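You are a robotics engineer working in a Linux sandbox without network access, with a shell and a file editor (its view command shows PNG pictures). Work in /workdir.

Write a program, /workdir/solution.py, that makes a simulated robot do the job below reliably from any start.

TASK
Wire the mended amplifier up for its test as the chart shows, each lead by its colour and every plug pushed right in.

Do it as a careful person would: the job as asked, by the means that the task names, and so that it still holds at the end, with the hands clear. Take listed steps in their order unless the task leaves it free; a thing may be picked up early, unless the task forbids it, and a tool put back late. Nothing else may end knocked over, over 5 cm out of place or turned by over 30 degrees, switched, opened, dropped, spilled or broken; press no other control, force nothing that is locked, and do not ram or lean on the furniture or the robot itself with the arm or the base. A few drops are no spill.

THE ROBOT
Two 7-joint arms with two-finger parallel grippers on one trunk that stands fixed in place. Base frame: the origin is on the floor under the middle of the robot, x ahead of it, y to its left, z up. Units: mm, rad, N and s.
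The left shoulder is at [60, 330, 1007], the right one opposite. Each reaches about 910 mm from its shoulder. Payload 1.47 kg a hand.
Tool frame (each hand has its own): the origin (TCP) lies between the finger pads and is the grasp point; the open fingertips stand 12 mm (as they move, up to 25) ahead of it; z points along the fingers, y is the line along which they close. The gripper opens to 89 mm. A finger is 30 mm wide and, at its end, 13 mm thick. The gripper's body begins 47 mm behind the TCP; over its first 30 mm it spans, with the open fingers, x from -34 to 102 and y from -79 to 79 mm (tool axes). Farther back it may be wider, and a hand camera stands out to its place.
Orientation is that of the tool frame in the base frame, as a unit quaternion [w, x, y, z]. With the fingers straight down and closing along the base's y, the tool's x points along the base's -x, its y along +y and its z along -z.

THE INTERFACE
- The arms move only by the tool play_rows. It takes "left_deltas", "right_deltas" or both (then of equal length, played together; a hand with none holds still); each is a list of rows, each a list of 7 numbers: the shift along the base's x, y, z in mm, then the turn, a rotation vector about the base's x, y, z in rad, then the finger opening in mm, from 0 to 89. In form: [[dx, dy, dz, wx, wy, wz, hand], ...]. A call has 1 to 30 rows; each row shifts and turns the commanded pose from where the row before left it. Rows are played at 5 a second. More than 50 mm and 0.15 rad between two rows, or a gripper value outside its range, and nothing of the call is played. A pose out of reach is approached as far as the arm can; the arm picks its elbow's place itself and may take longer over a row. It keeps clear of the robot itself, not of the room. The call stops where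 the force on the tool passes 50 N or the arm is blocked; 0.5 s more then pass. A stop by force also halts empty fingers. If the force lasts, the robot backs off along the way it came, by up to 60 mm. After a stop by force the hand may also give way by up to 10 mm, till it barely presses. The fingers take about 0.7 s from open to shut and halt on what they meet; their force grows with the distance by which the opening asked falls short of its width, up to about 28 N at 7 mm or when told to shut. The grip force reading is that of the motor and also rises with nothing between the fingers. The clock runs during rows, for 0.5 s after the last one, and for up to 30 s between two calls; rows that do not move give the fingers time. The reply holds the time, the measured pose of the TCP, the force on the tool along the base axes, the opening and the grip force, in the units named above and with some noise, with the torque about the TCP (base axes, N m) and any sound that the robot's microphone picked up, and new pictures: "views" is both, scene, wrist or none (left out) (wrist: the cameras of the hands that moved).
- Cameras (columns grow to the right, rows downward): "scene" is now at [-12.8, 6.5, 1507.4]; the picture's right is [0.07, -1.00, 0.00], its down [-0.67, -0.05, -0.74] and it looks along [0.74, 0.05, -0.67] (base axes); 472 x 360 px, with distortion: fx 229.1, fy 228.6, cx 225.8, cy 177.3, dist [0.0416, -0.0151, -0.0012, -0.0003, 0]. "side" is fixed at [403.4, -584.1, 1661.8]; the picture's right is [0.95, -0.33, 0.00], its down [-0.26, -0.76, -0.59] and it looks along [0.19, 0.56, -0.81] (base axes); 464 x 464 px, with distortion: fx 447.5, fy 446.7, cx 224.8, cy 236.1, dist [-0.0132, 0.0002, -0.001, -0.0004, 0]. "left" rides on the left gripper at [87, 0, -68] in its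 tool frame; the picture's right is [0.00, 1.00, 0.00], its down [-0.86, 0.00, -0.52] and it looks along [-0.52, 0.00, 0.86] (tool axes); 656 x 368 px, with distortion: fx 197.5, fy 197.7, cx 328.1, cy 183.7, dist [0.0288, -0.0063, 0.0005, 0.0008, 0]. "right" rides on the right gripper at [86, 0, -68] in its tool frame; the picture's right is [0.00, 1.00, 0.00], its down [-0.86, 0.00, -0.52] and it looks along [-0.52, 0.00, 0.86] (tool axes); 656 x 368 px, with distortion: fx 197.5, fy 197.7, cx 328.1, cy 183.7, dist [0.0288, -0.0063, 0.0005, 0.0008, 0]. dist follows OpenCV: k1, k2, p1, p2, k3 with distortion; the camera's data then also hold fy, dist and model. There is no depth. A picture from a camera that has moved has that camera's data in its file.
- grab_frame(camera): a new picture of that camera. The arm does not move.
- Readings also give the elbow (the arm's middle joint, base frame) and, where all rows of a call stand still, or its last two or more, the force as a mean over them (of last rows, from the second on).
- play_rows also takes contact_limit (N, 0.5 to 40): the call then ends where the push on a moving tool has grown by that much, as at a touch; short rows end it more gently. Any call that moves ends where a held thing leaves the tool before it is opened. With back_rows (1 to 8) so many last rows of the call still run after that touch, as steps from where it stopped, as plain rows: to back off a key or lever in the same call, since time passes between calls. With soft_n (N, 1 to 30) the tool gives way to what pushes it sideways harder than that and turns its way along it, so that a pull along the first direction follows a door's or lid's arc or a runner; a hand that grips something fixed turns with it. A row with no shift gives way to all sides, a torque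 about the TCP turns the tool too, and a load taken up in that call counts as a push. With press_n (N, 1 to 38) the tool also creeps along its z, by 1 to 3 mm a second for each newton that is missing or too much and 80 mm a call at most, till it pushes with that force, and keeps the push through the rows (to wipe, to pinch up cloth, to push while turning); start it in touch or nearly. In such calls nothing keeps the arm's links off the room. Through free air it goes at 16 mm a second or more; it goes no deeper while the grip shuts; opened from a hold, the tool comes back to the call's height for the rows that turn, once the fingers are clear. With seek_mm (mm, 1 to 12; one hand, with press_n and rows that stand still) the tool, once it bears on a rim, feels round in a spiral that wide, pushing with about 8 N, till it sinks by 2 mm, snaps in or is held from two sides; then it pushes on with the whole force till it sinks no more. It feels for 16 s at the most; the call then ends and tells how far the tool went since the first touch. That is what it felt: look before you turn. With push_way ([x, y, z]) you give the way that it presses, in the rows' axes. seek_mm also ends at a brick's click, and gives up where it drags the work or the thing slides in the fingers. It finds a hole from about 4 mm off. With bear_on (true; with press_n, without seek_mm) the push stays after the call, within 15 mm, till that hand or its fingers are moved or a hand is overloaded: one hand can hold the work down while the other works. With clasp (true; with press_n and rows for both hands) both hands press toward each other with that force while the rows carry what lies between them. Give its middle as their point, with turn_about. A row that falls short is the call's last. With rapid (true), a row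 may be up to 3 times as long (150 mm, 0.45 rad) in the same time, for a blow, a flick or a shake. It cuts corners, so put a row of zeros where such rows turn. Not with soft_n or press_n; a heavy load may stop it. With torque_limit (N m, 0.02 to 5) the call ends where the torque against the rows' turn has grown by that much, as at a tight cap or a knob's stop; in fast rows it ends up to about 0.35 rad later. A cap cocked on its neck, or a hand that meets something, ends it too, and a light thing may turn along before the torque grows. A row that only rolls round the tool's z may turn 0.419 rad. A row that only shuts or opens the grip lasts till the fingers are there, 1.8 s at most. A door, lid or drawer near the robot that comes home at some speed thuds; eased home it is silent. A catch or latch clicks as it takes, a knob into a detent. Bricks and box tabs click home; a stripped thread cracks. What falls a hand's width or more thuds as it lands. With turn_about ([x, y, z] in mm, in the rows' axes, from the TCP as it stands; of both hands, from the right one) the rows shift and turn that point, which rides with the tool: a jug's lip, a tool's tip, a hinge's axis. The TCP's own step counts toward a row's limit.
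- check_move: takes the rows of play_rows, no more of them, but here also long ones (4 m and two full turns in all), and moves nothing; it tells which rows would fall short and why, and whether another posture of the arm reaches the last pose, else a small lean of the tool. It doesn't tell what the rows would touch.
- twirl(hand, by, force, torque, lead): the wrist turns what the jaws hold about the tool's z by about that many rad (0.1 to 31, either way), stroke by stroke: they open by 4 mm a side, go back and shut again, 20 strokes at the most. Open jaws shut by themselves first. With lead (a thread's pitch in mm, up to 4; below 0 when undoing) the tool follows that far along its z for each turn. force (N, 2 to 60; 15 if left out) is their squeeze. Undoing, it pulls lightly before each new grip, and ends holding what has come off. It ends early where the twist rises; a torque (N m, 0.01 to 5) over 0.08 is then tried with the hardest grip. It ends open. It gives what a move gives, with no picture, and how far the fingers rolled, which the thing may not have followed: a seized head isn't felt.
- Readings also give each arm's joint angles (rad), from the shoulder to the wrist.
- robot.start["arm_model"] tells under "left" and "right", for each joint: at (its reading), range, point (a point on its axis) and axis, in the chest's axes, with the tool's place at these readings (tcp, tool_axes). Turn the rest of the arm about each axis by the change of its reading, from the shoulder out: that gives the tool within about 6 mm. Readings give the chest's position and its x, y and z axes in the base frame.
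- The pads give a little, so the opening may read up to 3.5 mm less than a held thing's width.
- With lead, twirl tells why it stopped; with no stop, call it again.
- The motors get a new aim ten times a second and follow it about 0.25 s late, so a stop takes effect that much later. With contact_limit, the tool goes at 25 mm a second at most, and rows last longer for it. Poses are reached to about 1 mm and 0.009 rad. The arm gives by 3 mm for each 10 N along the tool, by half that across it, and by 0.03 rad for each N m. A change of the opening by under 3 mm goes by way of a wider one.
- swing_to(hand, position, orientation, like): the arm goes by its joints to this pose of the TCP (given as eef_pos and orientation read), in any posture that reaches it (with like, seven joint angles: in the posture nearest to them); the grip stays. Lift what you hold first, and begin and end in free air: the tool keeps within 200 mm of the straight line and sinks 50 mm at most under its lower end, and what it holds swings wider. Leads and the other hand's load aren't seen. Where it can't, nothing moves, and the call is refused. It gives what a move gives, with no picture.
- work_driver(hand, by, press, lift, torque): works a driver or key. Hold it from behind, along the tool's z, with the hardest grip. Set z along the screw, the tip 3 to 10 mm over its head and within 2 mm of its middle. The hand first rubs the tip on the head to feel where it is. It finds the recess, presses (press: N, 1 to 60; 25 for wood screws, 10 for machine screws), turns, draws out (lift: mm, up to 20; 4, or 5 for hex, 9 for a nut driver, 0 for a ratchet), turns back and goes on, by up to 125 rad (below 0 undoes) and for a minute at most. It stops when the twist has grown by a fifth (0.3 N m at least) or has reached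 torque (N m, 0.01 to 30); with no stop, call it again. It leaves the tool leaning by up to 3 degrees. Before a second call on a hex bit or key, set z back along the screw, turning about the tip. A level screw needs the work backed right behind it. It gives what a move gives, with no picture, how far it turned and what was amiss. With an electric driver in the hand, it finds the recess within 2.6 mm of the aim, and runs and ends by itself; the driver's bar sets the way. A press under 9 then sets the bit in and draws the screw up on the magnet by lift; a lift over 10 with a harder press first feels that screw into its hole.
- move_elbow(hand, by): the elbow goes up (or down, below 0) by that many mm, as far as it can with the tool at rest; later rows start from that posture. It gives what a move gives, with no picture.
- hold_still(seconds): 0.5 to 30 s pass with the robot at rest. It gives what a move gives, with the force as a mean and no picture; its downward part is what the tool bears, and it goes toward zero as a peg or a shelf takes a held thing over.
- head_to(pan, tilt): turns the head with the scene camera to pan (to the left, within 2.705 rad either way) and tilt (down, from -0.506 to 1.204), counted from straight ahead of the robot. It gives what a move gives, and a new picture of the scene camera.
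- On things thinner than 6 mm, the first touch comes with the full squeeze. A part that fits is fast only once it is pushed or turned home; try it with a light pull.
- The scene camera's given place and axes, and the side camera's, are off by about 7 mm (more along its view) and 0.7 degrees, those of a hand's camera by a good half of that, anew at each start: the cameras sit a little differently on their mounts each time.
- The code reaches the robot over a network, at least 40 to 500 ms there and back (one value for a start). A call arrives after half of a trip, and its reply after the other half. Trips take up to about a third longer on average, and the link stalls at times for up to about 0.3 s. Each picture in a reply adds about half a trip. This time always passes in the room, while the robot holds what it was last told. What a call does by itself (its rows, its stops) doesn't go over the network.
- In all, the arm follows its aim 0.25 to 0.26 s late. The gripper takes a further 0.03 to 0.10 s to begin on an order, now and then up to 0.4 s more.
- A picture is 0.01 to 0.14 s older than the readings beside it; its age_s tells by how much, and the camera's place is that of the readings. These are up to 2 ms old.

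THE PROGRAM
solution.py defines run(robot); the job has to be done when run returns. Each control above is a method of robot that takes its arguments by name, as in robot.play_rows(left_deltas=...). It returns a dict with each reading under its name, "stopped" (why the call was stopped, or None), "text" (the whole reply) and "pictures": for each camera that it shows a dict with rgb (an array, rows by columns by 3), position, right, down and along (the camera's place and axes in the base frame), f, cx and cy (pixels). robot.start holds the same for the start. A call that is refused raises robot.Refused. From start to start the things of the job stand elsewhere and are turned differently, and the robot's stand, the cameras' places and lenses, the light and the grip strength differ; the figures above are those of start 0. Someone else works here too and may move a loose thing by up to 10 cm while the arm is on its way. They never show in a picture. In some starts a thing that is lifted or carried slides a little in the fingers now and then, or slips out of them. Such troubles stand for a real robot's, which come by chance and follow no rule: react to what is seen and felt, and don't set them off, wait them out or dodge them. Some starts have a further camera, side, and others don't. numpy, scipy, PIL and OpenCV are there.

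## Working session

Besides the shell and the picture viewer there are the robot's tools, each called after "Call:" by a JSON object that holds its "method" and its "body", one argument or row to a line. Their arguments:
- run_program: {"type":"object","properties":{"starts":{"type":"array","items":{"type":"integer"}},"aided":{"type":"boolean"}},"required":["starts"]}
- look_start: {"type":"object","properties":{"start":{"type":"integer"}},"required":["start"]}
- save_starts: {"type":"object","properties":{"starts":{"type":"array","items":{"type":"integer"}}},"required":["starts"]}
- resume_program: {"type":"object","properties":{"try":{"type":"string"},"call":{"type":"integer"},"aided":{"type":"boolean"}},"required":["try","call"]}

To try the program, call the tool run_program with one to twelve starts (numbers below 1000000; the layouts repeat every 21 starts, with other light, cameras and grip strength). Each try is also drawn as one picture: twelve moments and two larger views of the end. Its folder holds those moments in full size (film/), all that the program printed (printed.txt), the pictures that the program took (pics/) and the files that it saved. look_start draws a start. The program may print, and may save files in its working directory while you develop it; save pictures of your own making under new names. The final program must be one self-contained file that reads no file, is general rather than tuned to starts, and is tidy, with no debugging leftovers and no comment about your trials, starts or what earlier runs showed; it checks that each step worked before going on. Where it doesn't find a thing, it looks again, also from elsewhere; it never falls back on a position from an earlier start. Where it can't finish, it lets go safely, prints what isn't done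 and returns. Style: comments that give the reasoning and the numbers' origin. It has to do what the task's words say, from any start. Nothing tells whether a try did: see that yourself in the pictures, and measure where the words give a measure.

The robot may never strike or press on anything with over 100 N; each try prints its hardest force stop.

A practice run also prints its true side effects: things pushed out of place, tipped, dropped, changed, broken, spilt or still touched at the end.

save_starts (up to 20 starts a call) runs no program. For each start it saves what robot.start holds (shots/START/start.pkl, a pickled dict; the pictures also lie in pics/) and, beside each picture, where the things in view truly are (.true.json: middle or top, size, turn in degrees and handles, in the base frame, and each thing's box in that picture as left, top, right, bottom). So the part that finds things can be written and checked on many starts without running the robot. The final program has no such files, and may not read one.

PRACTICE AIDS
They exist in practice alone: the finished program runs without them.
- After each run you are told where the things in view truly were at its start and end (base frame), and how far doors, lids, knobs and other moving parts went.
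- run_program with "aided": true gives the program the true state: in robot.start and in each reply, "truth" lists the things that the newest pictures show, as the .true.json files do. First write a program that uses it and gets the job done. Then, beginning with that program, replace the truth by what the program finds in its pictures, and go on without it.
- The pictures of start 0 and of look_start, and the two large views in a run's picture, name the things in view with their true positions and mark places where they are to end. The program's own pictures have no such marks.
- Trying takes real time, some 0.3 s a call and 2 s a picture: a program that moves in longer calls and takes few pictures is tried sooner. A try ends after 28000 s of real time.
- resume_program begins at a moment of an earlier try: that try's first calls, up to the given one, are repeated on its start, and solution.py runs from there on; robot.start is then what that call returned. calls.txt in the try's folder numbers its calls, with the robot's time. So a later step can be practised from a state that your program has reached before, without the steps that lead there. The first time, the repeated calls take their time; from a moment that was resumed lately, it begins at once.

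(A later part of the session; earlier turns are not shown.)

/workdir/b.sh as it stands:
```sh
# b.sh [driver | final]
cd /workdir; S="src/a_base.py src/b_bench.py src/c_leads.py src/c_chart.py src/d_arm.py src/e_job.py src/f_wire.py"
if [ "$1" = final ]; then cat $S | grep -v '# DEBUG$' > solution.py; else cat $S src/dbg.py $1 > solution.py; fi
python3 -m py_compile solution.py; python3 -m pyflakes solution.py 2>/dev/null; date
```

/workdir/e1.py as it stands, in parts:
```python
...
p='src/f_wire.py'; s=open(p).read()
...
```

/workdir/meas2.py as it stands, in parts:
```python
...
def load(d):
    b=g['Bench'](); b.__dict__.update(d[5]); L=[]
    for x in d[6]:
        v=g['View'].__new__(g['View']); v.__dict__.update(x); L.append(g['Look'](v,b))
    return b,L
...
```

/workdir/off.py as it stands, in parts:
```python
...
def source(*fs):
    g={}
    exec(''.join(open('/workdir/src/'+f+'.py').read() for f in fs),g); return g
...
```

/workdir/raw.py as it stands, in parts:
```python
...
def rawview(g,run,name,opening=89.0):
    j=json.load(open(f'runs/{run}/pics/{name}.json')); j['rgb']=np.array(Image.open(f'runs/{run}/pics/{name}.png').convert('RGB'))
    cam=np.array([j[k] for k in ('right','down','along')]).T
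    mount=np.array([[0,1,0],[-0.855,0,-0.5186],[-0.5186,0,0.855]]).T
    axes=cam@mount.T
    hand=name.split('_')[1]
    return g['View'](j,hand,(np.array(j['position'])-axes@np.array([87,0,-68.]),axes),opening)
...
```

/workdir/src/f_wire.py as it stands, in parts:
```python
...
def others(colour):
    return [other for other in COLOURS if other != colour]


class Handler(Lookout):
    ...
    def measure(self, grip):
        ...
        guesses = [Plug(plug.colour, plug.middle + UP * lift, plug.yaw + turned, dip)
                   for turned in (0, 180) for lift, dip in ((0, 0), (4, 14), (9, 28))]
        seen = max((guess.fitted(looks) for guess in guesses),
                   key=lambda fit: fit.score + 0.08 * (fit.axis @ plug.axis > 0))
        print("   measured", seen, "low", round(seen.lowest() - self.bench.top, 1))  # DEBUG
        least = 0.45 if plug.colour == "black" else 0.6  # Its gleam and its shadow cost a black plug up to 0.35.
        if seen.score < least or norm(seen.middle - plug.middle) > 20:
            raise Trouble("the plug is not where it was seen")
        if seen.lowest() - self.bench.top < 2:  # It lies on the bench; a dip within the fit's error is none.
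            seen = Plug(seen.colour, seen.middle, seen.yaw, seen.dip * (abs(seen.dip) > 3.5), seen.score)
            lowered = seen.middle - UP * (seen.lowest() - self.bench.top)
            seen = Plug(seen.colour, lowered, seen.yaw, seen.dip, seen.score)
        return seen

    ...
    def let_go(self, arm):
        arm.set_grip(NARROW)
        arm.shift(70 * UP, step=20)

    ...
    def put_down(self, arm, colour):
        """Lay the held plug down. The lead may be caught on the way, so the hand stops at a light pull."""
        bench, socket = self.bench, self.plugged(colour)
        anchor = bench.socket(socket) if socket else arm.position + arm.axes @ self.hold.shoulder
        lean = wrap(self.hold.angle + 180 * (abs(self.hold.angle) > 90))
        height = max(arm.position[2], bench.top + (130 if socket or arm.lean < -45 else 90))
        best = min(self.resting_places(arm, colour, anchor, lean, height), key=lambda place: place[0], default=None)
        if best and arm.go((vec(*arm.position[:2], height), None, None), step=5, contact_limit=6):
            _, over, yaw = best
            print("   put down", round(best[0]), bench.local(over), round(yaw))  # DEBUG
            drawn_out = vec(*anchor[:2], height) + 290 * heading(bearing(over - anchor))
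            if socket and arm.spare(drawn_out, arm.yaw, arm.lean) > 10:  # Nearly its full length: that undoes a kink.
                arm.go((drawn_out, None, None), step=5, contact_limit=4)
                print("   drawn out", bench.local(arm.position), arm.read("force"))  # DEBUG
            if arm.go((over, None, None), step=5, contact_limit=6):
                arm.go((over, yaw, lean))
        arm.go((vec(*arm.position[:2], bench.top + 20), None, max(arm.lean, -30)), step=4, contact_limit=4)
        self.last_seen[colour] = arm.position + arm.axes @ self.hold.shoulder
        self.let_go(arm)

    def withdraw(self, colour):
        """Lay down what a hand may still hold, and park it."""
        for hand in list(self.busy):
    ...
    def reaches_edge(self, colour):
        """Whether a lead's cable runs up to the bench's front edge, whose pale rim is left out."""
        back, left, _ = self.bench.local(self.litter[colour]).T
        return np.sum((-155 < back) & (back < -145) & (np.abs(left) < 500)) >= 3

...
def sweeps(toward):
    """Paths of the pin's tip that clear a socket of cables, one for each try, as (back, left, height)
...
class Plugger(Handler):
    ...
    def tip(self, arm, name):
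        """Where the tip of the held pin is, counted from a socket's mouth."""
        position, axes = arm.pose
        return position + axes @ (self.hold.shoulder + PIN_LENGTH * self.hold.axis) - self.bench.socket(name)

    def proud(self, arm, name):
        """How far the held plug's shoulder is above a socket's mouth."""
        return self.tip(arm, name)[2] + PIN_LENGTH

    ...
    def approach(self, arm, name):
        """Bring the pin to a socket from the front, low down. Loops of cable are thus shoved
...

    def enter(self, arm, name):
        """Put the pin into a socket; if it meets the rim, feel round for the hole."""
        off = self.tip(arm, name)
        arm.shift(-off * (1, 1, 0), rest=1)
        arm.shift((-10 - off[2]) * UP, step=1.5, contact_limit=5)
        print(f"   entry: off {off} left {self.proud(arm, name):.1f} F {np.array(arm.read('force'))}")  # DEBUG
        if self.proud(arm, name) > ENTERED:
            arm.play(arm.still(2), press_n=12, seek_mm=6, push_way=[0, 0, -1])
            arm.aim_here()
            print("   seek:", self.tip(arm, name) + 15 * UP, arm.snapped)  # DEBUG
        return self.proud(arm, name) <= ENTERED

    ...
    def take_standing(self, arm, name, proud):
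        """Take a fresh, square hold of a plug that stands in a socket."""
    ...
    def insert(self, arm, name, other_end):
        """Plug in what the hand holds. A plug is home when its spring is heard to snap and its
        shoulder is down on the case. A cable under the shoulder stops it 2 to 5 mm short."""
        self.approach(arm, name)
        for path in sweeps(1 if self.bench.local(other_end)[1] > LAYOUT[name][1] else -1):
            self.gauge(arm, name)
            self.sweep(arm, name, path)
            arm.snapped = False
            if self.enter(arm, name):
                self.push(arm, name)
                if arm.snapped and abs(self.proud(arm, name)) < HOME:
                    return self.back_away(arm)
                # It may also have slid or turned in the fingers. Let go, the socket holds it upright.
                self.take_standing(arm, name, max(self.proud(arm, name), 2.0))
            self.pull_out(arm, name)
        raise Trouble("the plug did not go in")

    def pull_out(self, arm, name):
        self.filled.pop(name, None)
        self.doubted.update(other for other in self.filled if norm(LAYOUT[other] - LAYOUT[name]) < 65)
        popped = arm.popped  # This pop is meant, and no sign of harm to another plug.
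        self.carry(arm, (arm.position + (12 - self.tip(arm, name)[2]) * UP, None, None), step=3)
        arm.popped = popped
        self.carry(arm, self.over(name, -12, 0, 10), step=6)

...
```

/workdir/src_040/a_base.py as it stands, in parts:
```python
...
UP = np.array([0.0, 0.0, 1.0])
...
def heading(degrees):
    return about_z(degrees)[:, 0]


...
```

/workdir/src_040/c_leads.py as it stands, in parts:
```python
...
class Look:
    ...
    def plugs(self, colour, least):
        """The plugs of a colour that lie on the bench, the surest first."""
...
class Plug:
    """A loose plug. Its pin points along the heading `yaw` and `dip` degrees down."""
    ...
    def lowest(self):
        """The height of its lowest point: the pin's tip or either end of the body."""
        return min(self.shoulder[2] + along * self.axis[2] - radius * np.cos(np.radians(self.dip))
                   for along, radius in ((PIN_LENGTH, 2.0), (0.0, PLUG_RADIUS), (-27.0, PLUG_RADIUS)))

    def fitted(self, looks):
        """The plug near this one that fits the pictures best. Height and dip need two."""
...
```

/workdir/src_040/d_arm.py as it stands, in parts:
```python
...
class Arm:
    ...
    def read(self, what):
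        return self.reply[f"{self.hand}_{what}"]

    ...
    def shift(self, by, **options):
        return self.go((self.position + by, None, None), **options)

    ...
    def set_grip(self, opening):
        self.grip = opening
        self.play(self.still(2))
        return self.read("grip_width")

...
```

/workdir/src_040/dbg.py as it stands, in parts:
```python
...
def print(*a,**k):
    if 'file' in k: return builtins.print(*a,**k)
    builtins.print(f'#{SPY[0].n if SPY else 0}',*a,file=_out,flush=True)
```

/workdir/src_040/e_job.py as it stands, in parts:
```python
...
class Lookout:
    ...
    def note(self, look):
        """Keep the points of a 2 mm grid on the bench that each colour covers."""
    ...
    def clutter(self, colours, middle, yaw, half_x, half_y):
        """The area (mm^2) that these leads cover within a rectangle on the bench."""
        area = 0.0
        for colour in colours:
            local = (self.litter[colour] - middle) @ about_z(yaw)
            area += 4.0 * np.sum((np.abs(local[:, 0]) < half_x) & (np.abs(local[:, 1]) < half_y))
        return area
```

View /workdir/v/a.png

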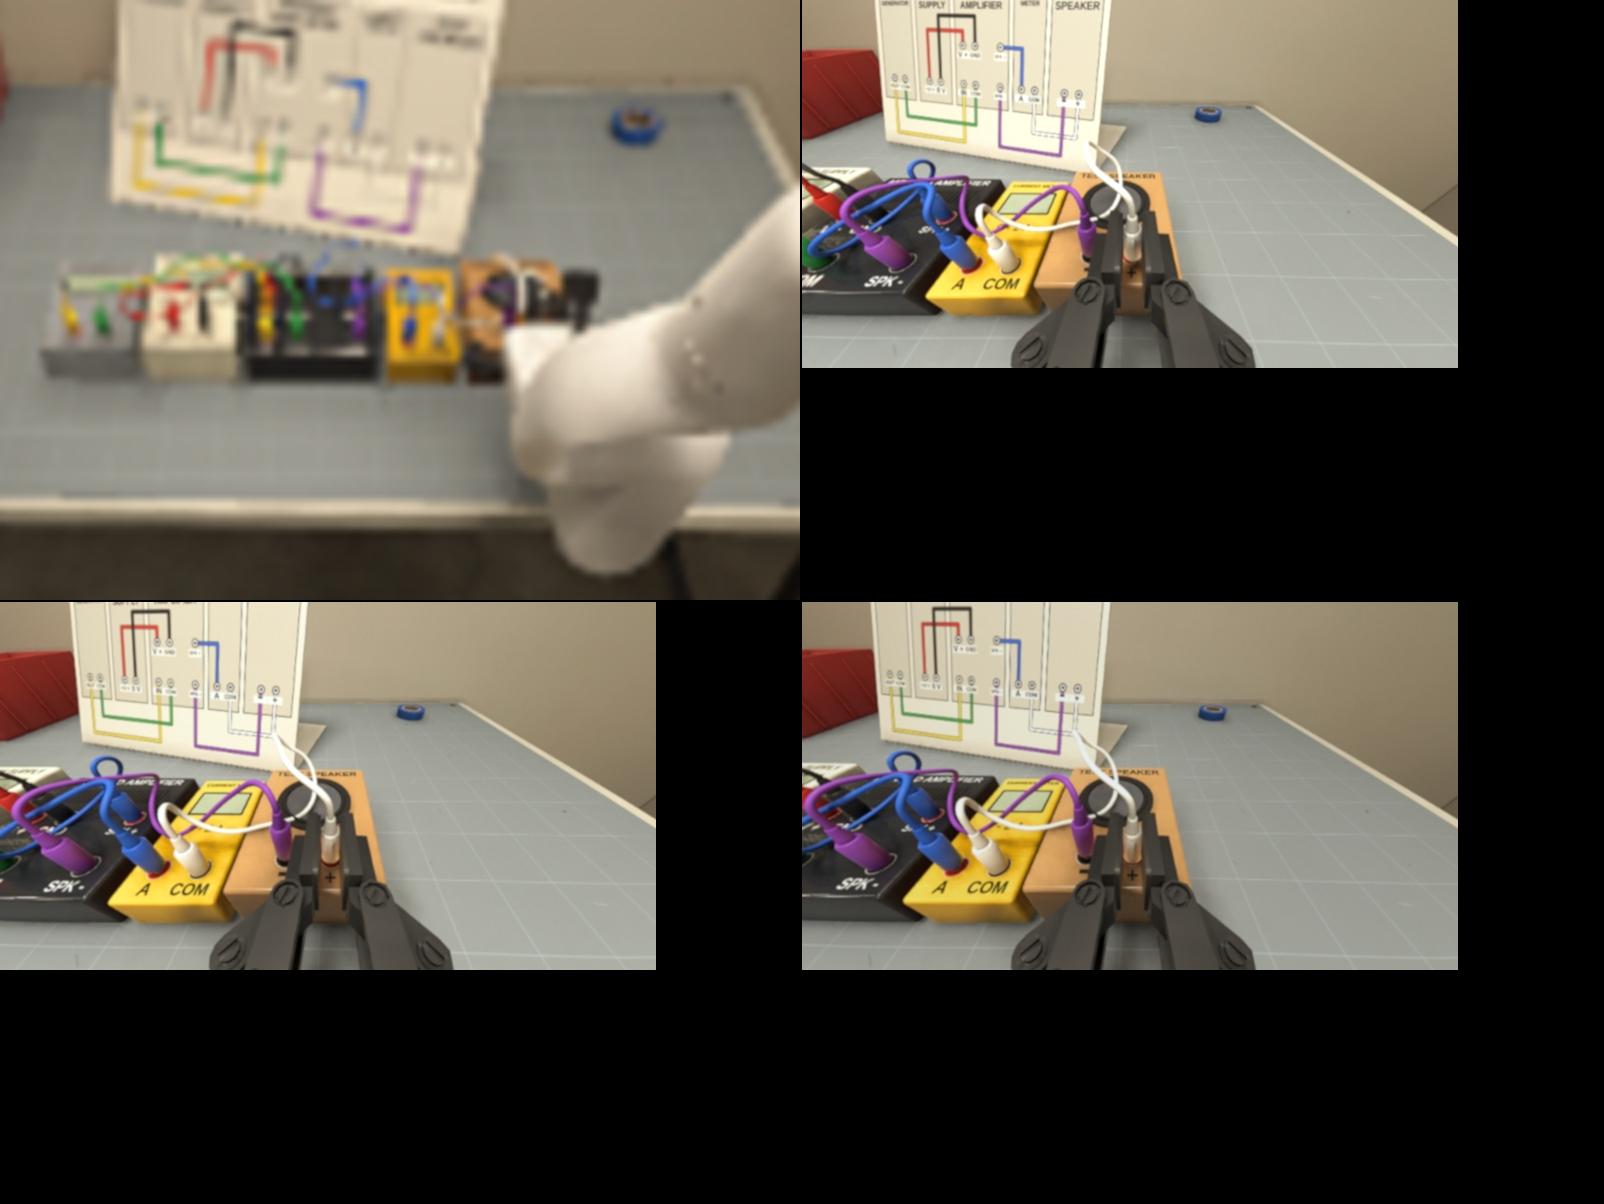

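```bash
cd /workdir; cat > t2.py <<'E'
from raw import *
g=source('a_base','b_bench','c_leads'); Plug=g['Plug']; UP=g['UP']
Plug.__repr__=lambda p:f"({p.middle[0]:.0f},{p.middle[1]:.0f},{p.middle[2]:.1f} y{g['wrap'](p.yaw):.0f} d{p.dip:.1f} s{p.score:.2f})"
run='040_start1205'
b=g['Bench'](); b.__dict__.update(pickle.load(open(f'runs/{run}/bench.pkl','rb')))
for c,n0,n1,n2 in (('white','515_right','517_right','519_right'),('purple','456_right','458_right','460_right'),('purple','424_right','426_right','428_right'),('white','483_left','485_left','487_left')):
    P=g['Look'](rawview(g,run,n0),b).plugs(c,0.75)
    looks=[g['Look'](rawview(g,run,n,22),b) for n in (n1,n2)]
    for plug in P[:2]:
        guesses = [Plug(plug.colour, plug.middle + UP * lift, plug.yaw + turned, dip) for turned in (0, 180) for lift, dip in ((0, 0), (4, 14), (9, 28))]
        fits=[q.fitted(looks) for q in guesses]
        seen=max(fits,key=lambda fit: fit.score + 0.08 * (fit.axis @ plug.axis > 0))
        print(c,plug,'->',seen,'low',round(seen.lowest()-b.top,1),fits[:3])
E
timeout 100 python3 t2.py; grep -h "measured" runs/03[789]_*/notes.txt | awk '{print $4,$5,$NF}' | sed 's/y[-0-9]* //; s/d//' | awk '{d=$1<0?-$1:$1; k=(d<=4?"level":"dipped") " " ($2<2?"<2":($2<3?"2-3":($2<5?"3-5":">5"))); c[k]++} END{for(k in c)print k,c[k]}' | sort; grep -h -A12 "measured.* low [2-9]" runs/03[789]_*/notes.txt | grep -E "measured|take:|gauge|entry|seek" | cut -c1-110 | head -70; grep -h "seek:" runs/03[6789]_*/notes.txt | cut -c1-60 | tr '\n' ';'
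```

```text
white (563,-182,747.4 y-120 d0.0 s0.96) -> (564,-181,750.8 y-120 d-2.4 s0.92) low 2.9 [(564,-181,750.8 y-120 d-2.4 s0.92), (564,-181,751.6 y-118 d5.5 s0.84), (564,-181,756.0 y-119 d26.4 s0.55)]
purple (573,-174,747.4 y-121 d0.0 s0.98) -> (574,-174,752.8 y-120 d16.1 s0.97) low 0.6 [(575,-171,754.0 y-119 d16.2 s0.92), (574,-174,752.8 y-120 d16.1 s0.97), (575,-171,754.0 y-119 d17.8 s0.92)]
purple (683,-382,747.4 y180 d0.0 s0.97) -> (681,-383,747.6 y-180 d-1.5 s0.97) low -0.1 [(681,-383,747.6 y-180 d-1.5 s0.97), (681,-383,747.6 y-180 d-1.5 s0.97), (680,-382,751.9 y-171 d30.3 s0.67)]
purple (731,-294,747.4 y157 d0.0 s0.96) -> (730,-294,748.1 y159 d-1.8 s0.92) low 0.3 [(730,-294,748.1 y159 d-1.8 s0.92), (734,-295,747.3 y167 d-8.0 s0.64), (730,-295,756.8 y164 d30.3 s0.30)]
white (672,474,747.4 y-159 d0.0 s0.94) -> (672,474,749.0 y-158 d-1.4 s0.89) low 1.3 [(672,474,749.0 y-158 d-1.4 s0.89), (672,474,751.6 y-158 d14.6 s0.78), (671,474,756.7 y-158 d29.7 s0.66)]
white (653,523,747.4 y-159 d0.0 s0.93) -> (654,523,748.9 y-158 d-2.2 s0.90) low 1.1 [(654,523,748.9 y-158 d-2.2 s0.90), (654,523,751.1 y-156 d10.9 s0.75), (653,523,756.1 y-157 d27.3 s0.49)]
dipped 2-3 3
dipped <2 64
level 2-3 12
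level 3-5 1
level <2 260
#457    measured (544,457,750.3 y-170 d-1 s0.89) low 2.4
#460    take: past 8.2 width 11.5 shoulder [-20.3   0.   21.8] angle 8.1
#469    gauge 0.5 F [-0.2 -0.1  0.1]
#473    entry: off [0.1 0.  5.6] left 14.1 F [-0.7 -0.2  0.9]
#474    seek: [-2.  -0.7  4.3] False
#488    measured (565,-173,749.1 y-118 d-1 s0.95) low 1.3
#409    measured (571,393,750.8 y162 d-1 s0.96) low 3.1
#412    take: past 8.7 width 11.7 shoulder [-20.2   0.   21.4] angle 7.9
#421    gauge -1.8 F [0.1 0.3 1.1]
#425    entry: off [0.1 0.4 5.1] left 14.6 F [ 0.6 -0.2  0.2]
#426    seek: [-2.2  0.2  4.1] False
#441    measured (573,-180,749.1 y-112 d-1 s0.91) low 1.3
#370    measured (578,-184,752.6 y-124 d11 s0.96) low 2.0
#373    take: past 8.4 width 12.1 shoulder [-18.4   0.   19.6] angle 11.6
#379    gauge 1.2 F [-0.8  0.3  0.6]
#383    entry: off [-2.   0.1  3.4] left 13.7 F [-1.   0.1  0.6]
#384    seek: [-0.   0.5  4.2] False
#398    measured (656,362,748.2 y169 d2 s0.97) low 0.0
#705    measured (566,-181,751.1 y-119 d-2 s0.94) low 2.8
#708    take: past 9.0 width 12.4 shoulder [-19.    0.   21.8] angle 8.2
#714    gauge 2.4 F [ 0.  -0.4  1.1]
#718    entry: off [0.2 0.4 5.3] left 15.0 F [ 0.1 -0.5  1.2]
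#719    seek: [-5.4  1.3  5.6] False
#728    gauge 2.5 F [-0.4 -0.5  0. ]
#732    entry: off [ 0.1 -0.7  4.1] left 7.2 F [-0.8  0.1  1.5]
#465    measured (567,-173,750.2 y-118 d-1 s0.93) low 2.4
#468    take: past 8.1 width 12.5 shoulder [-20.   -0.   23.1] angle 7.9
#474    gauge 1.0 F [ 0.2 -0.1  0.5]
#478    entry: off [-0.2 -0.5  5.1] left 15.0 F [-0.1 -0.1  0.3]
#479    seek: [-2.9  0.   4.1] False
#446    measured (568,-176,750.0 y-119 d-1 s0.91) low 2.0
#449    take: past 7.9 width 12.1 shoulder [-20.5  -0.   22.9] angle 8.0
#455    gauge 2.4 F [ 0.1 -0.3  0.8]
#459    entry: off [-0.5 -0.3  5. ] left 14.7 F [ 0.5 -1.   1.3]
#460    seek: [-3.6 -0.6  3.5] False
#427    measured (568,-173,750.0 y-119 d-1 s0.95) low 2.1
#430    take: past 7.6 width 11.8 shoulder [-19.8   0.   22.6] angle 8.0
#436    gauge 1.1 F [ 0.  -0.3  0.5]
#440    entry: off [-0.3  0.7  5.6] left 14.8 F [0.  0.3 0.5]
#441    seek: [-2.1  0.6  0.1] True
#714    measured (655,359,749.6 y164 d-0 s0.94) low 2.0
#717    take: past 7.1 width 11.5 shoulder [-21.2   0.   23. ] angle 8.0
#726    gauge -0.3 F [0.2 0.3 1. ]
#730    entry: off [ 0.4 -0.2  5. ] left 8.9 F [ 2.7 -1.6 -0.7]
#746    measured (576,-195,749.6 y-119 d-1 s0.93) low 1.9
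#563    measured (587,-192,752.2 y-118 d9 s0.89) low 2.5
#566    take: past 9.9 width 12.0 shoulder [-20.3   0.   17.5] angle 9.3
#572    gauge 2.7 F [-0.4 -0.4  1.1]
#576    entry: off [-0.2  1.1  5. ] left 14.8 F [-0.3  0.9  1.2]
#577    seek: [-1.   1.3  3.8] False
#408    measured (566,-181,750.8 y-112 d6 s0.94) low 2.0
#411    take: past 6.4 width 12.4 shoulder [-19.9  -0.   21.4] angle 8.0
#417    gauge 1.3 F [-0.5 -0.5 -0.3]
#421    entry: off [-0.2 -0.4  4.9] left 6.9 F [-1.5  0.3  2.7]
#435    measured (775,355,747.7 y161 d-0 s0.96) low 0.4
#438    take: past 1.7 width 11.8 shoulder [-21.2   0.   21.8] angle -12.0
#542    measured (582,-194,750.5 y-120 d2 s0.92) low 2.8
#545    take: past 8.0 width 12.0 shoulder [-19.7   0.   21. ] angle 8.0
#551    gauge 0.8 F [-1.   0.3  0.7]
#555    entry: off [ 0.2 -0.4  5.6] left 14.8 F [-1.   0.4  0.8]
#556    seek: [-3.3  0.4  6.3] False
#455    measured (567,-180,750.2 y-119 d-2 s0.95) low 2.1
#458    take: past 7.8 width 11.9 shoulder [-20.8   0.   22.7] angle 8.0
#464    gauge 2.0 F [0.6 0.5 0.6]
#468    entry: off [-0.6 -0.1  5.1] left 14.9 F [-0.3 -0.4  0.7]
#469    seek: [-2.6 -0.   3.8] False
#396    measured (602,479,750.4 y-163 d-3 s0.93) low 2.4
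#399    take: past 8.0 width 11.5 shoulder [-19.4  -0.   22.8] angle 8.2
#409    gauge 0.5 F [-0.3  0.1  0.5]
#413    entry: off [0.  0.2 4.7] left 15.0 F [ 0.4 -0.4  0.7]
#182    seek: [ 2.5 -0.3  4.3] False;#270    seek: [2.7 0.  0.3] True;#53    seek: [0.3 1.  4.3] False;#83    seek: [6.9 1.2 6. ] False;#232    seek: [1.9 1.2 4. ] False;#260    seek: [0.5 1.4 3.1] False;#276    seek: [0.1 1.4 2.9] False;#319    seek: [ 3.1  1.1 -0. ] True;#350    seek: [3.3 1.6 3.9] False;#427    seek: [3.2 1.5 2.5] False;#456    seek: [2.2 1.1 1.5] True;#487    seek: [-3.2  1.3  6.6] False;#501    seek: [-0.2  1.   4.3] False;#529    seek: [2.4 1.5 4.1] False;#75    seek: [-0.3  0.4  4.2] False;#226    seek: [2.5 0.7 4.5] False;#434    seek: [-2.4  0.9  4.8] False;#462    seek: [-2.4  1.3  4.5] False;#44    seek: [ 0.5 -0.4  0.2] True;#71    seek: [0.5 1.  4.2] False;#306    seek: [-0.   1.5  0.4] True;#337    seek: [0.4 1.1 2.8] False;#426    seek: [-1.8  1.6  0.1] True;#131    seek: [-0.6  0.1  0. ] True;#190    seek: [1.9 0.1 4.2] False;#133    seek: [ 1.3 -0.7  1.2] True;#191    seek: [ 1.4 -0.5  4.5] False;#442    seek: [ 0.9 -1.4 -0. ] True;#74    seek: [ 0.3 -0.4  2.9] False;#227    seek: [ 0.6 -0.5  0.5] True;#477    seek: [ 0.2 -0.5  0.1] True;#105    seek: [-1.4  0.2  3.3] False;#195    seek: [-0.4  0.6  0.3] True;#373    seek: [-0.1  0.4  4.4] False;#404    seek: [0.4 0.4 0.1] True;#104    seek: [ 0.8 -0.3  0.4] True;#409    seek: [-2.3 -0.7  3.9] False;#203    seek: [0.1 1.  0.7] True;#457    seek: [1.6 0.9 0.2] True;#489    seek: [-4.   1.2  6.3] False;#104    seek: [-0.4  0.4  4. ] False;#218    seek: [-0.2  0.1  4. ] False;#310    seek: [-0.2  0.4  4.2] False;#455    seek: [0.7 0.9 0.2] True;#153    seek: [1.9 0.6 6.9] False;#273    seek: [-0.3  0.3  5.1] False;#378    seek: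 [ 0.9  0.8 -0. ] True;#227    seek: [0.7 0.  1.1] True;#328    seek: [-0.7 -0.5  4.5] False;#474    seek: [-2.  -0.7  4.3] False;#211    seek: [-1.2  0.2  3.5] False;#321    seek: [0.4 0.3 0.2] True;#438    seek: [-0.1 -0.   4.1] False;#59    seek: [0.2 0.6 0.1] True;#271    seek: [2.7 0.4 4.5] False;#435    seek: [-0.7  0.7  4.9] False;#463    seek: [0.2 1.6 4.3] False;#337    seek: [2.6 0.5 0.1] True;#426    seek: [-2.2  0.2  4.1] False;#73    seek: [0.7 0.4 4.3] False;#164    seek: [-0.   0.5  0.4] True;#224    seek: [0.2 0.7 3.9] False;#384    seek: [-0.   0.5  4.2] False;#458    seek: [-0.9  0.4  4. ] False;#503    seek: [0.1 0.5 3.4] False;#558    seek: [-0.6  0.4  4.4] False;#104    seek: [-0.1 -0.1  0.4] True;#222    seek: [-0.1 -0.   2.5] False;#339    seek: [-1.3 -0.   3. ] False;#353    seek: [-0.7 -0.2  4.9] False;#397    seek: [ 1.7 -0.   2.2] False;#436    seek: [-3.5 -0.3  6.1] False;#572    seek: [-0.6  0.7  2.9] False;#631    seek: [-1.3  0.6  4.7] False;#690    seek: [-0.8  0.7  4.1] False;#719    seek: [-5.4  1.3  5.6] False;#76    seek: [-1.5  0.2  4.2] False;#107    seek: [-0.  -0.1  1.5] True;#181    seek: [-0.2 -0.2  0.4] True;#210    seek: [-1.7  0.1  7. ] False;#243    seek: [-0.1 -0.1  4.3] False;#316    seek: [0.2 0.2 0.3] True;#344    seek: [-0.5  0.4  4.5] False;#392    seek: [-0.5  0.2  1.7] False;#451    seek: [-3.4  0.1  5.9] False;#479    seek: [-2.9  0.   4.1] False;#133    seek: [-0.8 -0.1  3.7] False;#192    seek: [-1.1  0.   5.8] False;#323    seek: [-0.2 -0.1  0.1] True;#399    seek: [-0.1  0.   3.6] False;#460    seek: [-3.6 -0.6  3.5] False;#73    seek: [-0.4 -0.2 -0.1] True;#104    seek: [-0.5  0.   4. ] False;#282    seek: [-0.6  0.1  0.5] True;#310    seek: [-0.8  0.4  2.8] False;#378    seek: [-0.6 -0.   1.9] False;#441    seek: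 [-2.1  0.6  0.1] True;#95    seek: [2.8 0.4 0. ] True;#126    seek: [1.1 0.6 0. ] True;#214    seek: [4.1 0.5 4.5] False;#259    seek: [-0.8  0.3  4.3] False;#187    seek: [ 2.2 -0.1  0.3] True;#245    seek: [ 2.6 -0.3  4. ] False;#360    seek: [ 3.1 -0.1  4.1] False;#391    seek: [2.  0.2 0.5] True;#81    seek: [-1.4  0.4  3.3] False;#112    seek: [-0.3  0.5  0.9] True;#160    seek: [-0.9  0.6  4. ] False;#222    seek: [ 0.6  1.  -0. ] True;#295    seek: [-0.7  0.7  4. ] False;#386    seek: [-1.6  0.3  5.4] False;#431    seek: [-1.2  0.7  4.4] False;#517    seek: [-0.2  1.3  4. ] False;#577    seek: [-1.   1.3  3.8] False;#204    seek: [-0.5 -0.1  4.4] False;#291    seek: [5.4 0.  4.1] False;#556    seek: [-3.3  0.4  6.3] False;#73    seek: [ 4.8 -0.3  8.5] False;#353    seek: [-0.4 -0.4  4.3] False;#469    seek: [-2.6 -0.   3.8] False;#205    seek: [ 1.4  1.  -0. ] True;#263    seek: [ 2.7  1.  -0. ] True;#322    seek: [0.3 1.7 0.5] True;#353    seek: [1.  1.6 0.3] True;#414    seek: [0.5 1.8 3.6] False;#443    seek: [-0.3  1.8 -0.2] True;#429    seek: [-1.1  0.2  4.6] False;#295    seek: [ 0.7 -0.2  3.3] False;#323    seek: [-0.1 -0.3  4.1] False;#338    seek: [ 0.2 -0.2  0.6] True;#104    seek: [0.1 1.5 1.7] False;#194    seek: [3.4 1.2 4.3] False;#208    seek: [0.2 1.1 4.7] False;#255    seek: [0.2 1.1 1.7] True;#313    seek: [0.4 1.1 3.9] False;#342    seek: [-0.4  0.7  0.2] True;#419    seek: [-0.6  1.9  3.9] False;#450    seek: [1.8 1.7 5.6] False;#480    seek: [-0.7  2.1  4.4] False;#87    seek: [-0.7  0.7  4.2] False;#375    seek: [0.4 0.8 0.4] True;#490    seek: [0.5 1.1 4.3] False;#518    seek: [-2.3  1.1  3.9] False;
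```

```bash
cd /workdir; cat > e2.py <<'E'
p='src/f_wire.py'; s=open(p).read()
def rep(a,b):
    global s
    assert s.count(a)==1,(s.count(a),a)
    s=s.replace(a,b)
rep('''        if seen.lowest() - self.bench.top < 2:  # It lies on the bench; a dip within the fit's error is none.
            seen = Plug(seen.colour, seen.middle, seen.yaw, seen.dip * (abs(seen.dip) > 3.5), seen.score)
''','''        # A dip within the fit's error is none. A level plug cannot hover, though a white one, whose
        # shaded side melts into the mat, shows up to 3 mm too high; on a cable it would be 3.6 mm.
        level = abs(seen.dip) <= 3.5
        alone = self.clutter(others(seen.colour), seen.middle, seen.yaw, 24, 12) < 20
        if seen.lowest() - self.bench.top < (4.5 if level and alone else 2):
            seen = Plug(seen.colour, seen.middle, seen.yaw, 0.0 if level else seen.dip, seen.score)
''')
rep('''        self.last_seen[colour] = arm.position + arm.axes @ self.hold.shoulder
        self.let_go(arm)
''','''        self.last_seen[colour] = arm.position + arm.axes @ self.hold.shoulder
        self.let_go(arm)
        arm.shift(50 * UP, step=20)
        arm.set_grip(89.0)  # What may have caught between the fingers is shed here, not carried off the bench.
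''')
rep('''    def enter(self, arm, name):
        """Put the pin into a socket; if it meets the rim, feel round for the hole."""
        off = self.tip(arm, name)
''','''    def enter(self, arm, name, beyond):
        """Put the pin down this far beyond a socket's middle; if it meets the rim, feel round for the hole."""
        off = self.tip(arm, name) - beyond * heading(self.bench.yaw)
''')
rep('''        self.approach(arm, name)
        for path in sweeps(''','''        self.approach(arm, name)
        # The plug's depth in the fingers is known least well, and the hole is only felt from 4 mm off.
        aims = [0, -4, 4, 0, 0]
        for path in sweeps(''')
rep('''            if self.enter(arm, name):
''','''            if self.enter(arm, name, aims[0]):
''')
rep('''                self.take_standing(arm, name, max(self.proud(arm, name), 2.0))
            self.pull_out(arm, name)
''','''                self.take_standing(arm, name, max(self.proud(arm, name), 2.0))
                aims[0] = 0
            else:
                aims.pop(0)
            self.pull_out(arm, name)
''')
open(p,'w').write(s)
E
python3 e2.py; bash b.sh; cat mock.py | head -40; (time timeout 170 python3 mock.py 1 0) 2>&1 | tail -8 &
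cat > t3.py <<'E'
from raw import *
g=source('a_base','b_bench','c_leads','c_chart','d_arm','e_job','f_wire')
run='040_start633'
j=g['Job'].__new__(g['Job']); j.bench=g['Bench'](); j.bench.__dict__.update(pickle.load(open(f'runs/{run}/bench.pkl','rb')))
for n in ('107_left','130_left','516_left','617_left'):
    j.litter={c:np.empty((0,3)) for c in g['COLOURS']}
    assert not j.reaches_edge('red')
    l=j.note(g['Look'](rawview(g,run,n),j.bench))
    print(n,{c:bool(j.reaches_edge(c)) for c in g['COLOURS']},[round(p.score,2) for p in l.plugs('red',0.65)])
E
python3 t3.py; wait
```

```text
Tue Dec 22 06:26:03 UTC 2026
# smoke test of the job's logic with a teleporting robot
import sys,pickle,numpy as np,random,os,time
os.makedirs('/tmp/mock',exist_ok=True); src=open('/workdir/solution.py').read(); os.chdir('/tmp/mock')
g={}; exec(src,g); globals().update({k:v for k,v in g.items() if not k.startswith('__') and k!='print'})
random.seed(int(sys.argv[1]) if len(sys.argv)>1 else 0); P=float(sys.argv[2]) if len(sys.argv)>2 else 0.0
class Fake:
    class Refused(Exception): pass
    def __init__(s):
        s.p={'left':vec(413,208,1031),'right':vec(413,-208,1031)}; s.R={h:tool_axes(0,0) for h in HANDS}; s.w={h:89 for h in HANDS}; s.start=s.rep(); s.n=0
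    def rep(s,stopped=None,text='heard: snap'):
        o=dict(stopped=stopped,text=text,time_s=0,pictures={})
        for h in HANDS:
            x,y,z,w=Rotation.from_matrix(s.R[h]).as_quat()
            o.update({h+'_eef_pos':s.p[h].copy(),h+'_orientation':[w,x,y,z],h+'_grip_width':s.w[h],h+'_force':[0,0,17],h+'_joint angles':[0]*7})
        return o
    def play_rows(s,left_deltas=None,right_deltas=None,**k):
        h='left' if left_deltas else 'right'; rows=left_deltas or right_deltas; assert 1<=len(rows)<=30; s.n+=1
        for r in rows:
            assert norm(r[:3])<=50 and norm(r[3:6])<=0.15,r
            s.p[h]=s.p[h]+r[:3]; s.R[h]=turn(r[3:6])@s.R[h]
            if r[6]>0 or s.w[h]>12: s.w[h]=max(r[6],11.5) if random.random()>P else max(r[6],0.0)
            if k.get('contact_limit')==3 and abs(abs(r[2])-1.25)<0.06 and s.p[h][2]<s.stop+0.01: return s.rep('contact')
        return s.rep()
    def swing_to(s,hand,position,orientation,like):
        w,x,y,z=orientation; s.p[hand]=np.array(position); s.R[hand]=Rotation.from_quat([x,y,z,w]).as_matrix(); return s.rep()
    def move_elbow(s,**k): return s.rep()
fake=Fake(); fake.stop=-1
J=g['Job']
def survey(self):
    self.bench.origin=vec(670,9,742); self.chart=g['KNOWN'] if 'KNOWN' in g else None
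    for c,(x,y,a) in dict(red=(-73,9,86),blue=(-127,216,-68),yellow=(-134,-155,78),black=(-44,-387,-158),green=(10,366,176),white=(17,465,145),purple=(90,-300,173)).items():
        self.last_seen[c]=self.bench.place((x,y,5.5)); YAW[c]=a
YAW={}
def find(self,c):
    p=Plug(c,vec(*self.last_seen[c][:2],747.5),YAW[c],score=0.95); t=np.arange(40,200,2.0)[:,None]
    self.litter[c]=np.concatenate([p.middle-t*p.axis+a*heading(p.yaw+90)-3.5*UP for a in (-1,1)])
    return [p] if random.random()>P else []
def measure(self,grip):
    self.travel(self.use(grip.arm.hand),grip.plug.middle+120*UP,grip.yaw,0); grip.arm.grip=22
    if random.random()<P: raise Trouble('moved')
107_left {'red': False, 'yellow': True, 'green': False, 'blue': True, 'purple': False, 'white': False, 'black': False} [0.95, 0.66]
130_left {'red': True, 'yellow': True, 'green': False, 'blue': True, 'purple': False, 'white': False, 'black': False} [0.83]
516_left {'red': True, 'yellow': True, 'green': False, 'blue': True, 'purple': False, 'white': False, 'black': False} []
617_left {'red': True, 'yellow': True, 'green': False, 'blue': True, 'purple': False, 'white': False, 'black': False} []
#360 check: bare [] popped False doubted 0
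#360 All seven leads are plugged in as the chart shows.
#360 real time 4
calls 330 time 4

real	0m4.830s
user	0m4.640s
sys	0m0.099s
```

```bash
cd /workdir; for s in 2 3 4 5; do (timeout 40 python3 mock.py $s 0.15 2>&1 | grep -E "CRASH|Error|calls|All seven|Not done" | head -3) & done; wait; bash b.sh final; awk 'length>120' solution.py; grep -c DEBUG solution.py; wc -l solution.py; cp solution.py final_c.py; cp -r src src_042; diff final_b.py final_c.py | head -150
```

```text
#532 All seven leads are plugged in as the chart shows.
calls 492 time 12
calls 671 time 23
#910 All seven leads are plugged in as the chart shows.
calls 829 time 23
#1407 All seven leads are plugged in as the chart shows.
calls 1265 time 29
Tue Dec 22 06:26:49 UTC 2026
0
1604 solution.py
897a898,899
>         self.drift = dict.fromkeys(COLOURS, 0.0)  # By how much farther back each lead is to be laid down.
>         self.overhang = False  # Whether a plug of the lead at hand hangs over the bench's front edge.
972,973c974,979
<         if seen.lowest() - self.bench.top < 2:  # It lies on the bench; a dip within the fit's error is none.
<             seen = Plug(seen.colour, seen.middle, seen.yaw, seen.dip * (abs(seen.dip) > 3.5), seen.score)
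---
>         # A dip within the fit's error is none. A level plug cannot hover, though a white one, whose
>         # shaded side melts into the mat, shows up to 3 mm too high; on a cable it would be 3.6 mm.
>         level = abs(seen.dip) <= 3.5
>         alone = self.clutter(others(seen.colour), seen.middle, seen.yaw, 24, 12) < 20
>         if seen.lowest() - self.bench.top < (4.5 if level and alone else 2):
>             seen = Plug(seen.colour, seen.middle, seen.yaw, 0.0 if level else seen.dip, seen.score)
1052a1059,1060
>         arm.shift(50 * UP, step=20)
>         arm.set_grip(89.0)  # What may have caught between the fingers is shed here, not carried off the bench.
1112a1121,1123
>         way = [(bench.place((min(here[0], -60), here[1], 260)), bench.yaw + 180, -15)]
>         if self.overhang:  # The hanging plug would hook under the edge, so it is drawn up 85 mm beyond that.
>             way = [(bench.place((-250, here[1], height)), bench.yaw + 180, -40) for height in (150, HANG)]
1115,1117c1126,1127
<                    (bench.place((min(here[0], -60), here[1], 260)), bench.yaw + 180, -15),
<                    (bench.place((STRIP, here[1], HANG)), None, -40),
<                    roughly=True, **{"contact_limit": 8} if self.landings else {})
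---
>                    *way, (bench.place((STRIP, here[1], HANG)), None, -40),
>                    roughly=True, **{"contact_limit": 8} if self.landings or self.overhang else {})
1129c1139,1140
<         above = spot + (-45, 0, 0)  # The cable leaves the plug toward the back and hangs down behind it.
---
>         drift = self.drift[colour]
>         above = spot + (drift - 45, 0, 0)  # The cable leaves the plug toward the back and hangs down behind it.
1137,1139c1148,1161
<         self.carry(arm, (bench.place((-160, LAYOUT[first][1] - side * 20, 150)), None, self.hold.angle - 90),
<                    (bench.place((-150, spot[1] - side * 220, 125)), None, None),
<                    (bench.place((-150, spot[1] - side * 260, 125)), None, None), roughly=True)
---
>         self.carry(arm, (bench.place((drift - 160, LAYOUT[first][1] - side * 20, 150)), None, self.hold.angle - 90),
>                    (bench.place((drift - 150, spot[1] - side * 220, 125)), None, None),
>                    (bench.place((drift - 150, spot[1] - side * 260, 125)), None, None), roughly=True)
> 
>     def reaches_edge(self, colour):
>         """Whether a lead's cable runs up to the bench's front edge, whose pale rim is left out."""
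>         back, left, _ = self.bench.local(self.litter[colour]).T
>         return np.sum((-155 < back) & (back < -145) & (np.abs(left) < 500)) >= 3
> 
>     def mend_aim(self, colour):
>         """A curved cable hangs up to 50 mm off the plumb line, and does so again in the same grip.
>         So after a miss over the edge or against the cases, the next landing is shifted."""
>         too_far_back = self.bench.local(self.last_seen[colour])[0] > -75
>         self.drift[colour] = np.clip(self.drift[colour] + (45 if self.overhang else -25 * too_far_back), -25, 60)
1296,1298c1318,1320
<     def enter(self, arm, name):
<         """Put the pin into a socket; if it meets the rim, feel round for the hole."""
<         off = self.tip(arm, name)
---
>     def enter(self, arm, name, beyond):
>         """Put the pin down this far beyond a socket's middle; if it meets the rim, feel round for the hole."""
>         off = self.tip(arm, name) - beyond * heading(self.bench.yaw)
1345a1368,1369
>         # The plug's depth in the fingers is known least well, and the hole is only felt from 4 mm off.
>         aims = [0, -4, 4, 0, 0]
1350c1374
<             if self.enter(arm, name):
---
>             if self.enter(arm, name, aims[0]):
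1355a1380,1382
>                 aims[0] = 0
>             else:
>                 aims.pop(0)
1449c1476,1478
<         anew = DETOUR + 150 * len(self.landings) if socket and not self.barring(socket) else np.inf
---
>         anew = DETOUR + (50 if self.overhang else 150) * len(self.landings)
>         if not socket or self.barring(socket):
>             anew = np.inf
1455,1457c1484,1485
<             if rival == np.inf:  # A plug that hangs over the bench's edge is drawn up from beyond that edge.
<                 self.carry(arm, (self.bench.place((-200, LAYOUT[socket][1], 150)), None, -45), step=15, roughly=True)
<             if len(self.landings) > 1:
---
>             self.mend_aim(colour)
>             if len(self.landings) > 1 and not self.overhang:
1473a1502,1503
>         unseen = sum(plug.score > 0.8 for plug in plugs) < len(free)
>         self.overhang = unseen and self.steps[colour] > 1 and self.reaches_edge(colour)
1491c1521
<         if len(free) == 2 and self.coiled(colour):
---
>         if len(free) == 2 and not self.overhang and self.coiled(colour):
```

```bash
cd /workdir; tail -8 mock.py; bash b.sh; for s in 2 3 4 5; do (sed "s#/tmp/mock#/tmp/mock$s#g" mock.py > /tmp/m$s.py; timeout 45 python3 /tmp/m$s.py $s 0.15 >/dev/null 2>&1; echo $s $(grep -cE "CRASH" /tmp/mock$s/notes.txt) $(grep -E "All seven|Not done" /tmp/mock$s/notes.txt | head -2)) & done; wait; bash b.sh final; cmp solution.py final_c.py && echo final
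```

```text
    return grip.plug
def gauge(self,arm,name): arm.go(self.over(name,-12,0,0))
def push(self,arm,name): arm.go(self.over(name,0,0,-15+3*(random.random()<P)))
J.survey,J.find,J.measure,J.gauge,J.push=survey,find,measure,gauge,push
J.look_at=lambda self,place,hand=None:type('L',(),{'view':None,'plugs':staticmethod(lambda c,l:[Plug(c,vec(*place[:2],747.5),-90 if hand=='right' else 90,score=0.9)])})
g['find_socket']=lambda *a,**k: (1 if random.random()<P/5 else None)
t=time.time(); g['run'](fake); print('calls',fake.n,'time',round(time.time()-t))
os.system("grep -cE 'TROUBLE' notes.txt; grep -c unplug notes.txt; grep -c 'put down' notes.txt; grep -A12 CRASH notes.txt; tail -4 notes.txt")
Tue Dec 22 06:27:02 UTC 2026
2 0 #532 All seven leads are plugged in as the chart shows.
5 0 #748 All seven leads are plugged in as the chart shows.
3 0 #910 All seven leads are plugged in as the chart shows.
4 0 #1407 All seven leads are plugged in as the chart shows.
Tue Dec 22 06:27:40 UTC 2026
final
```

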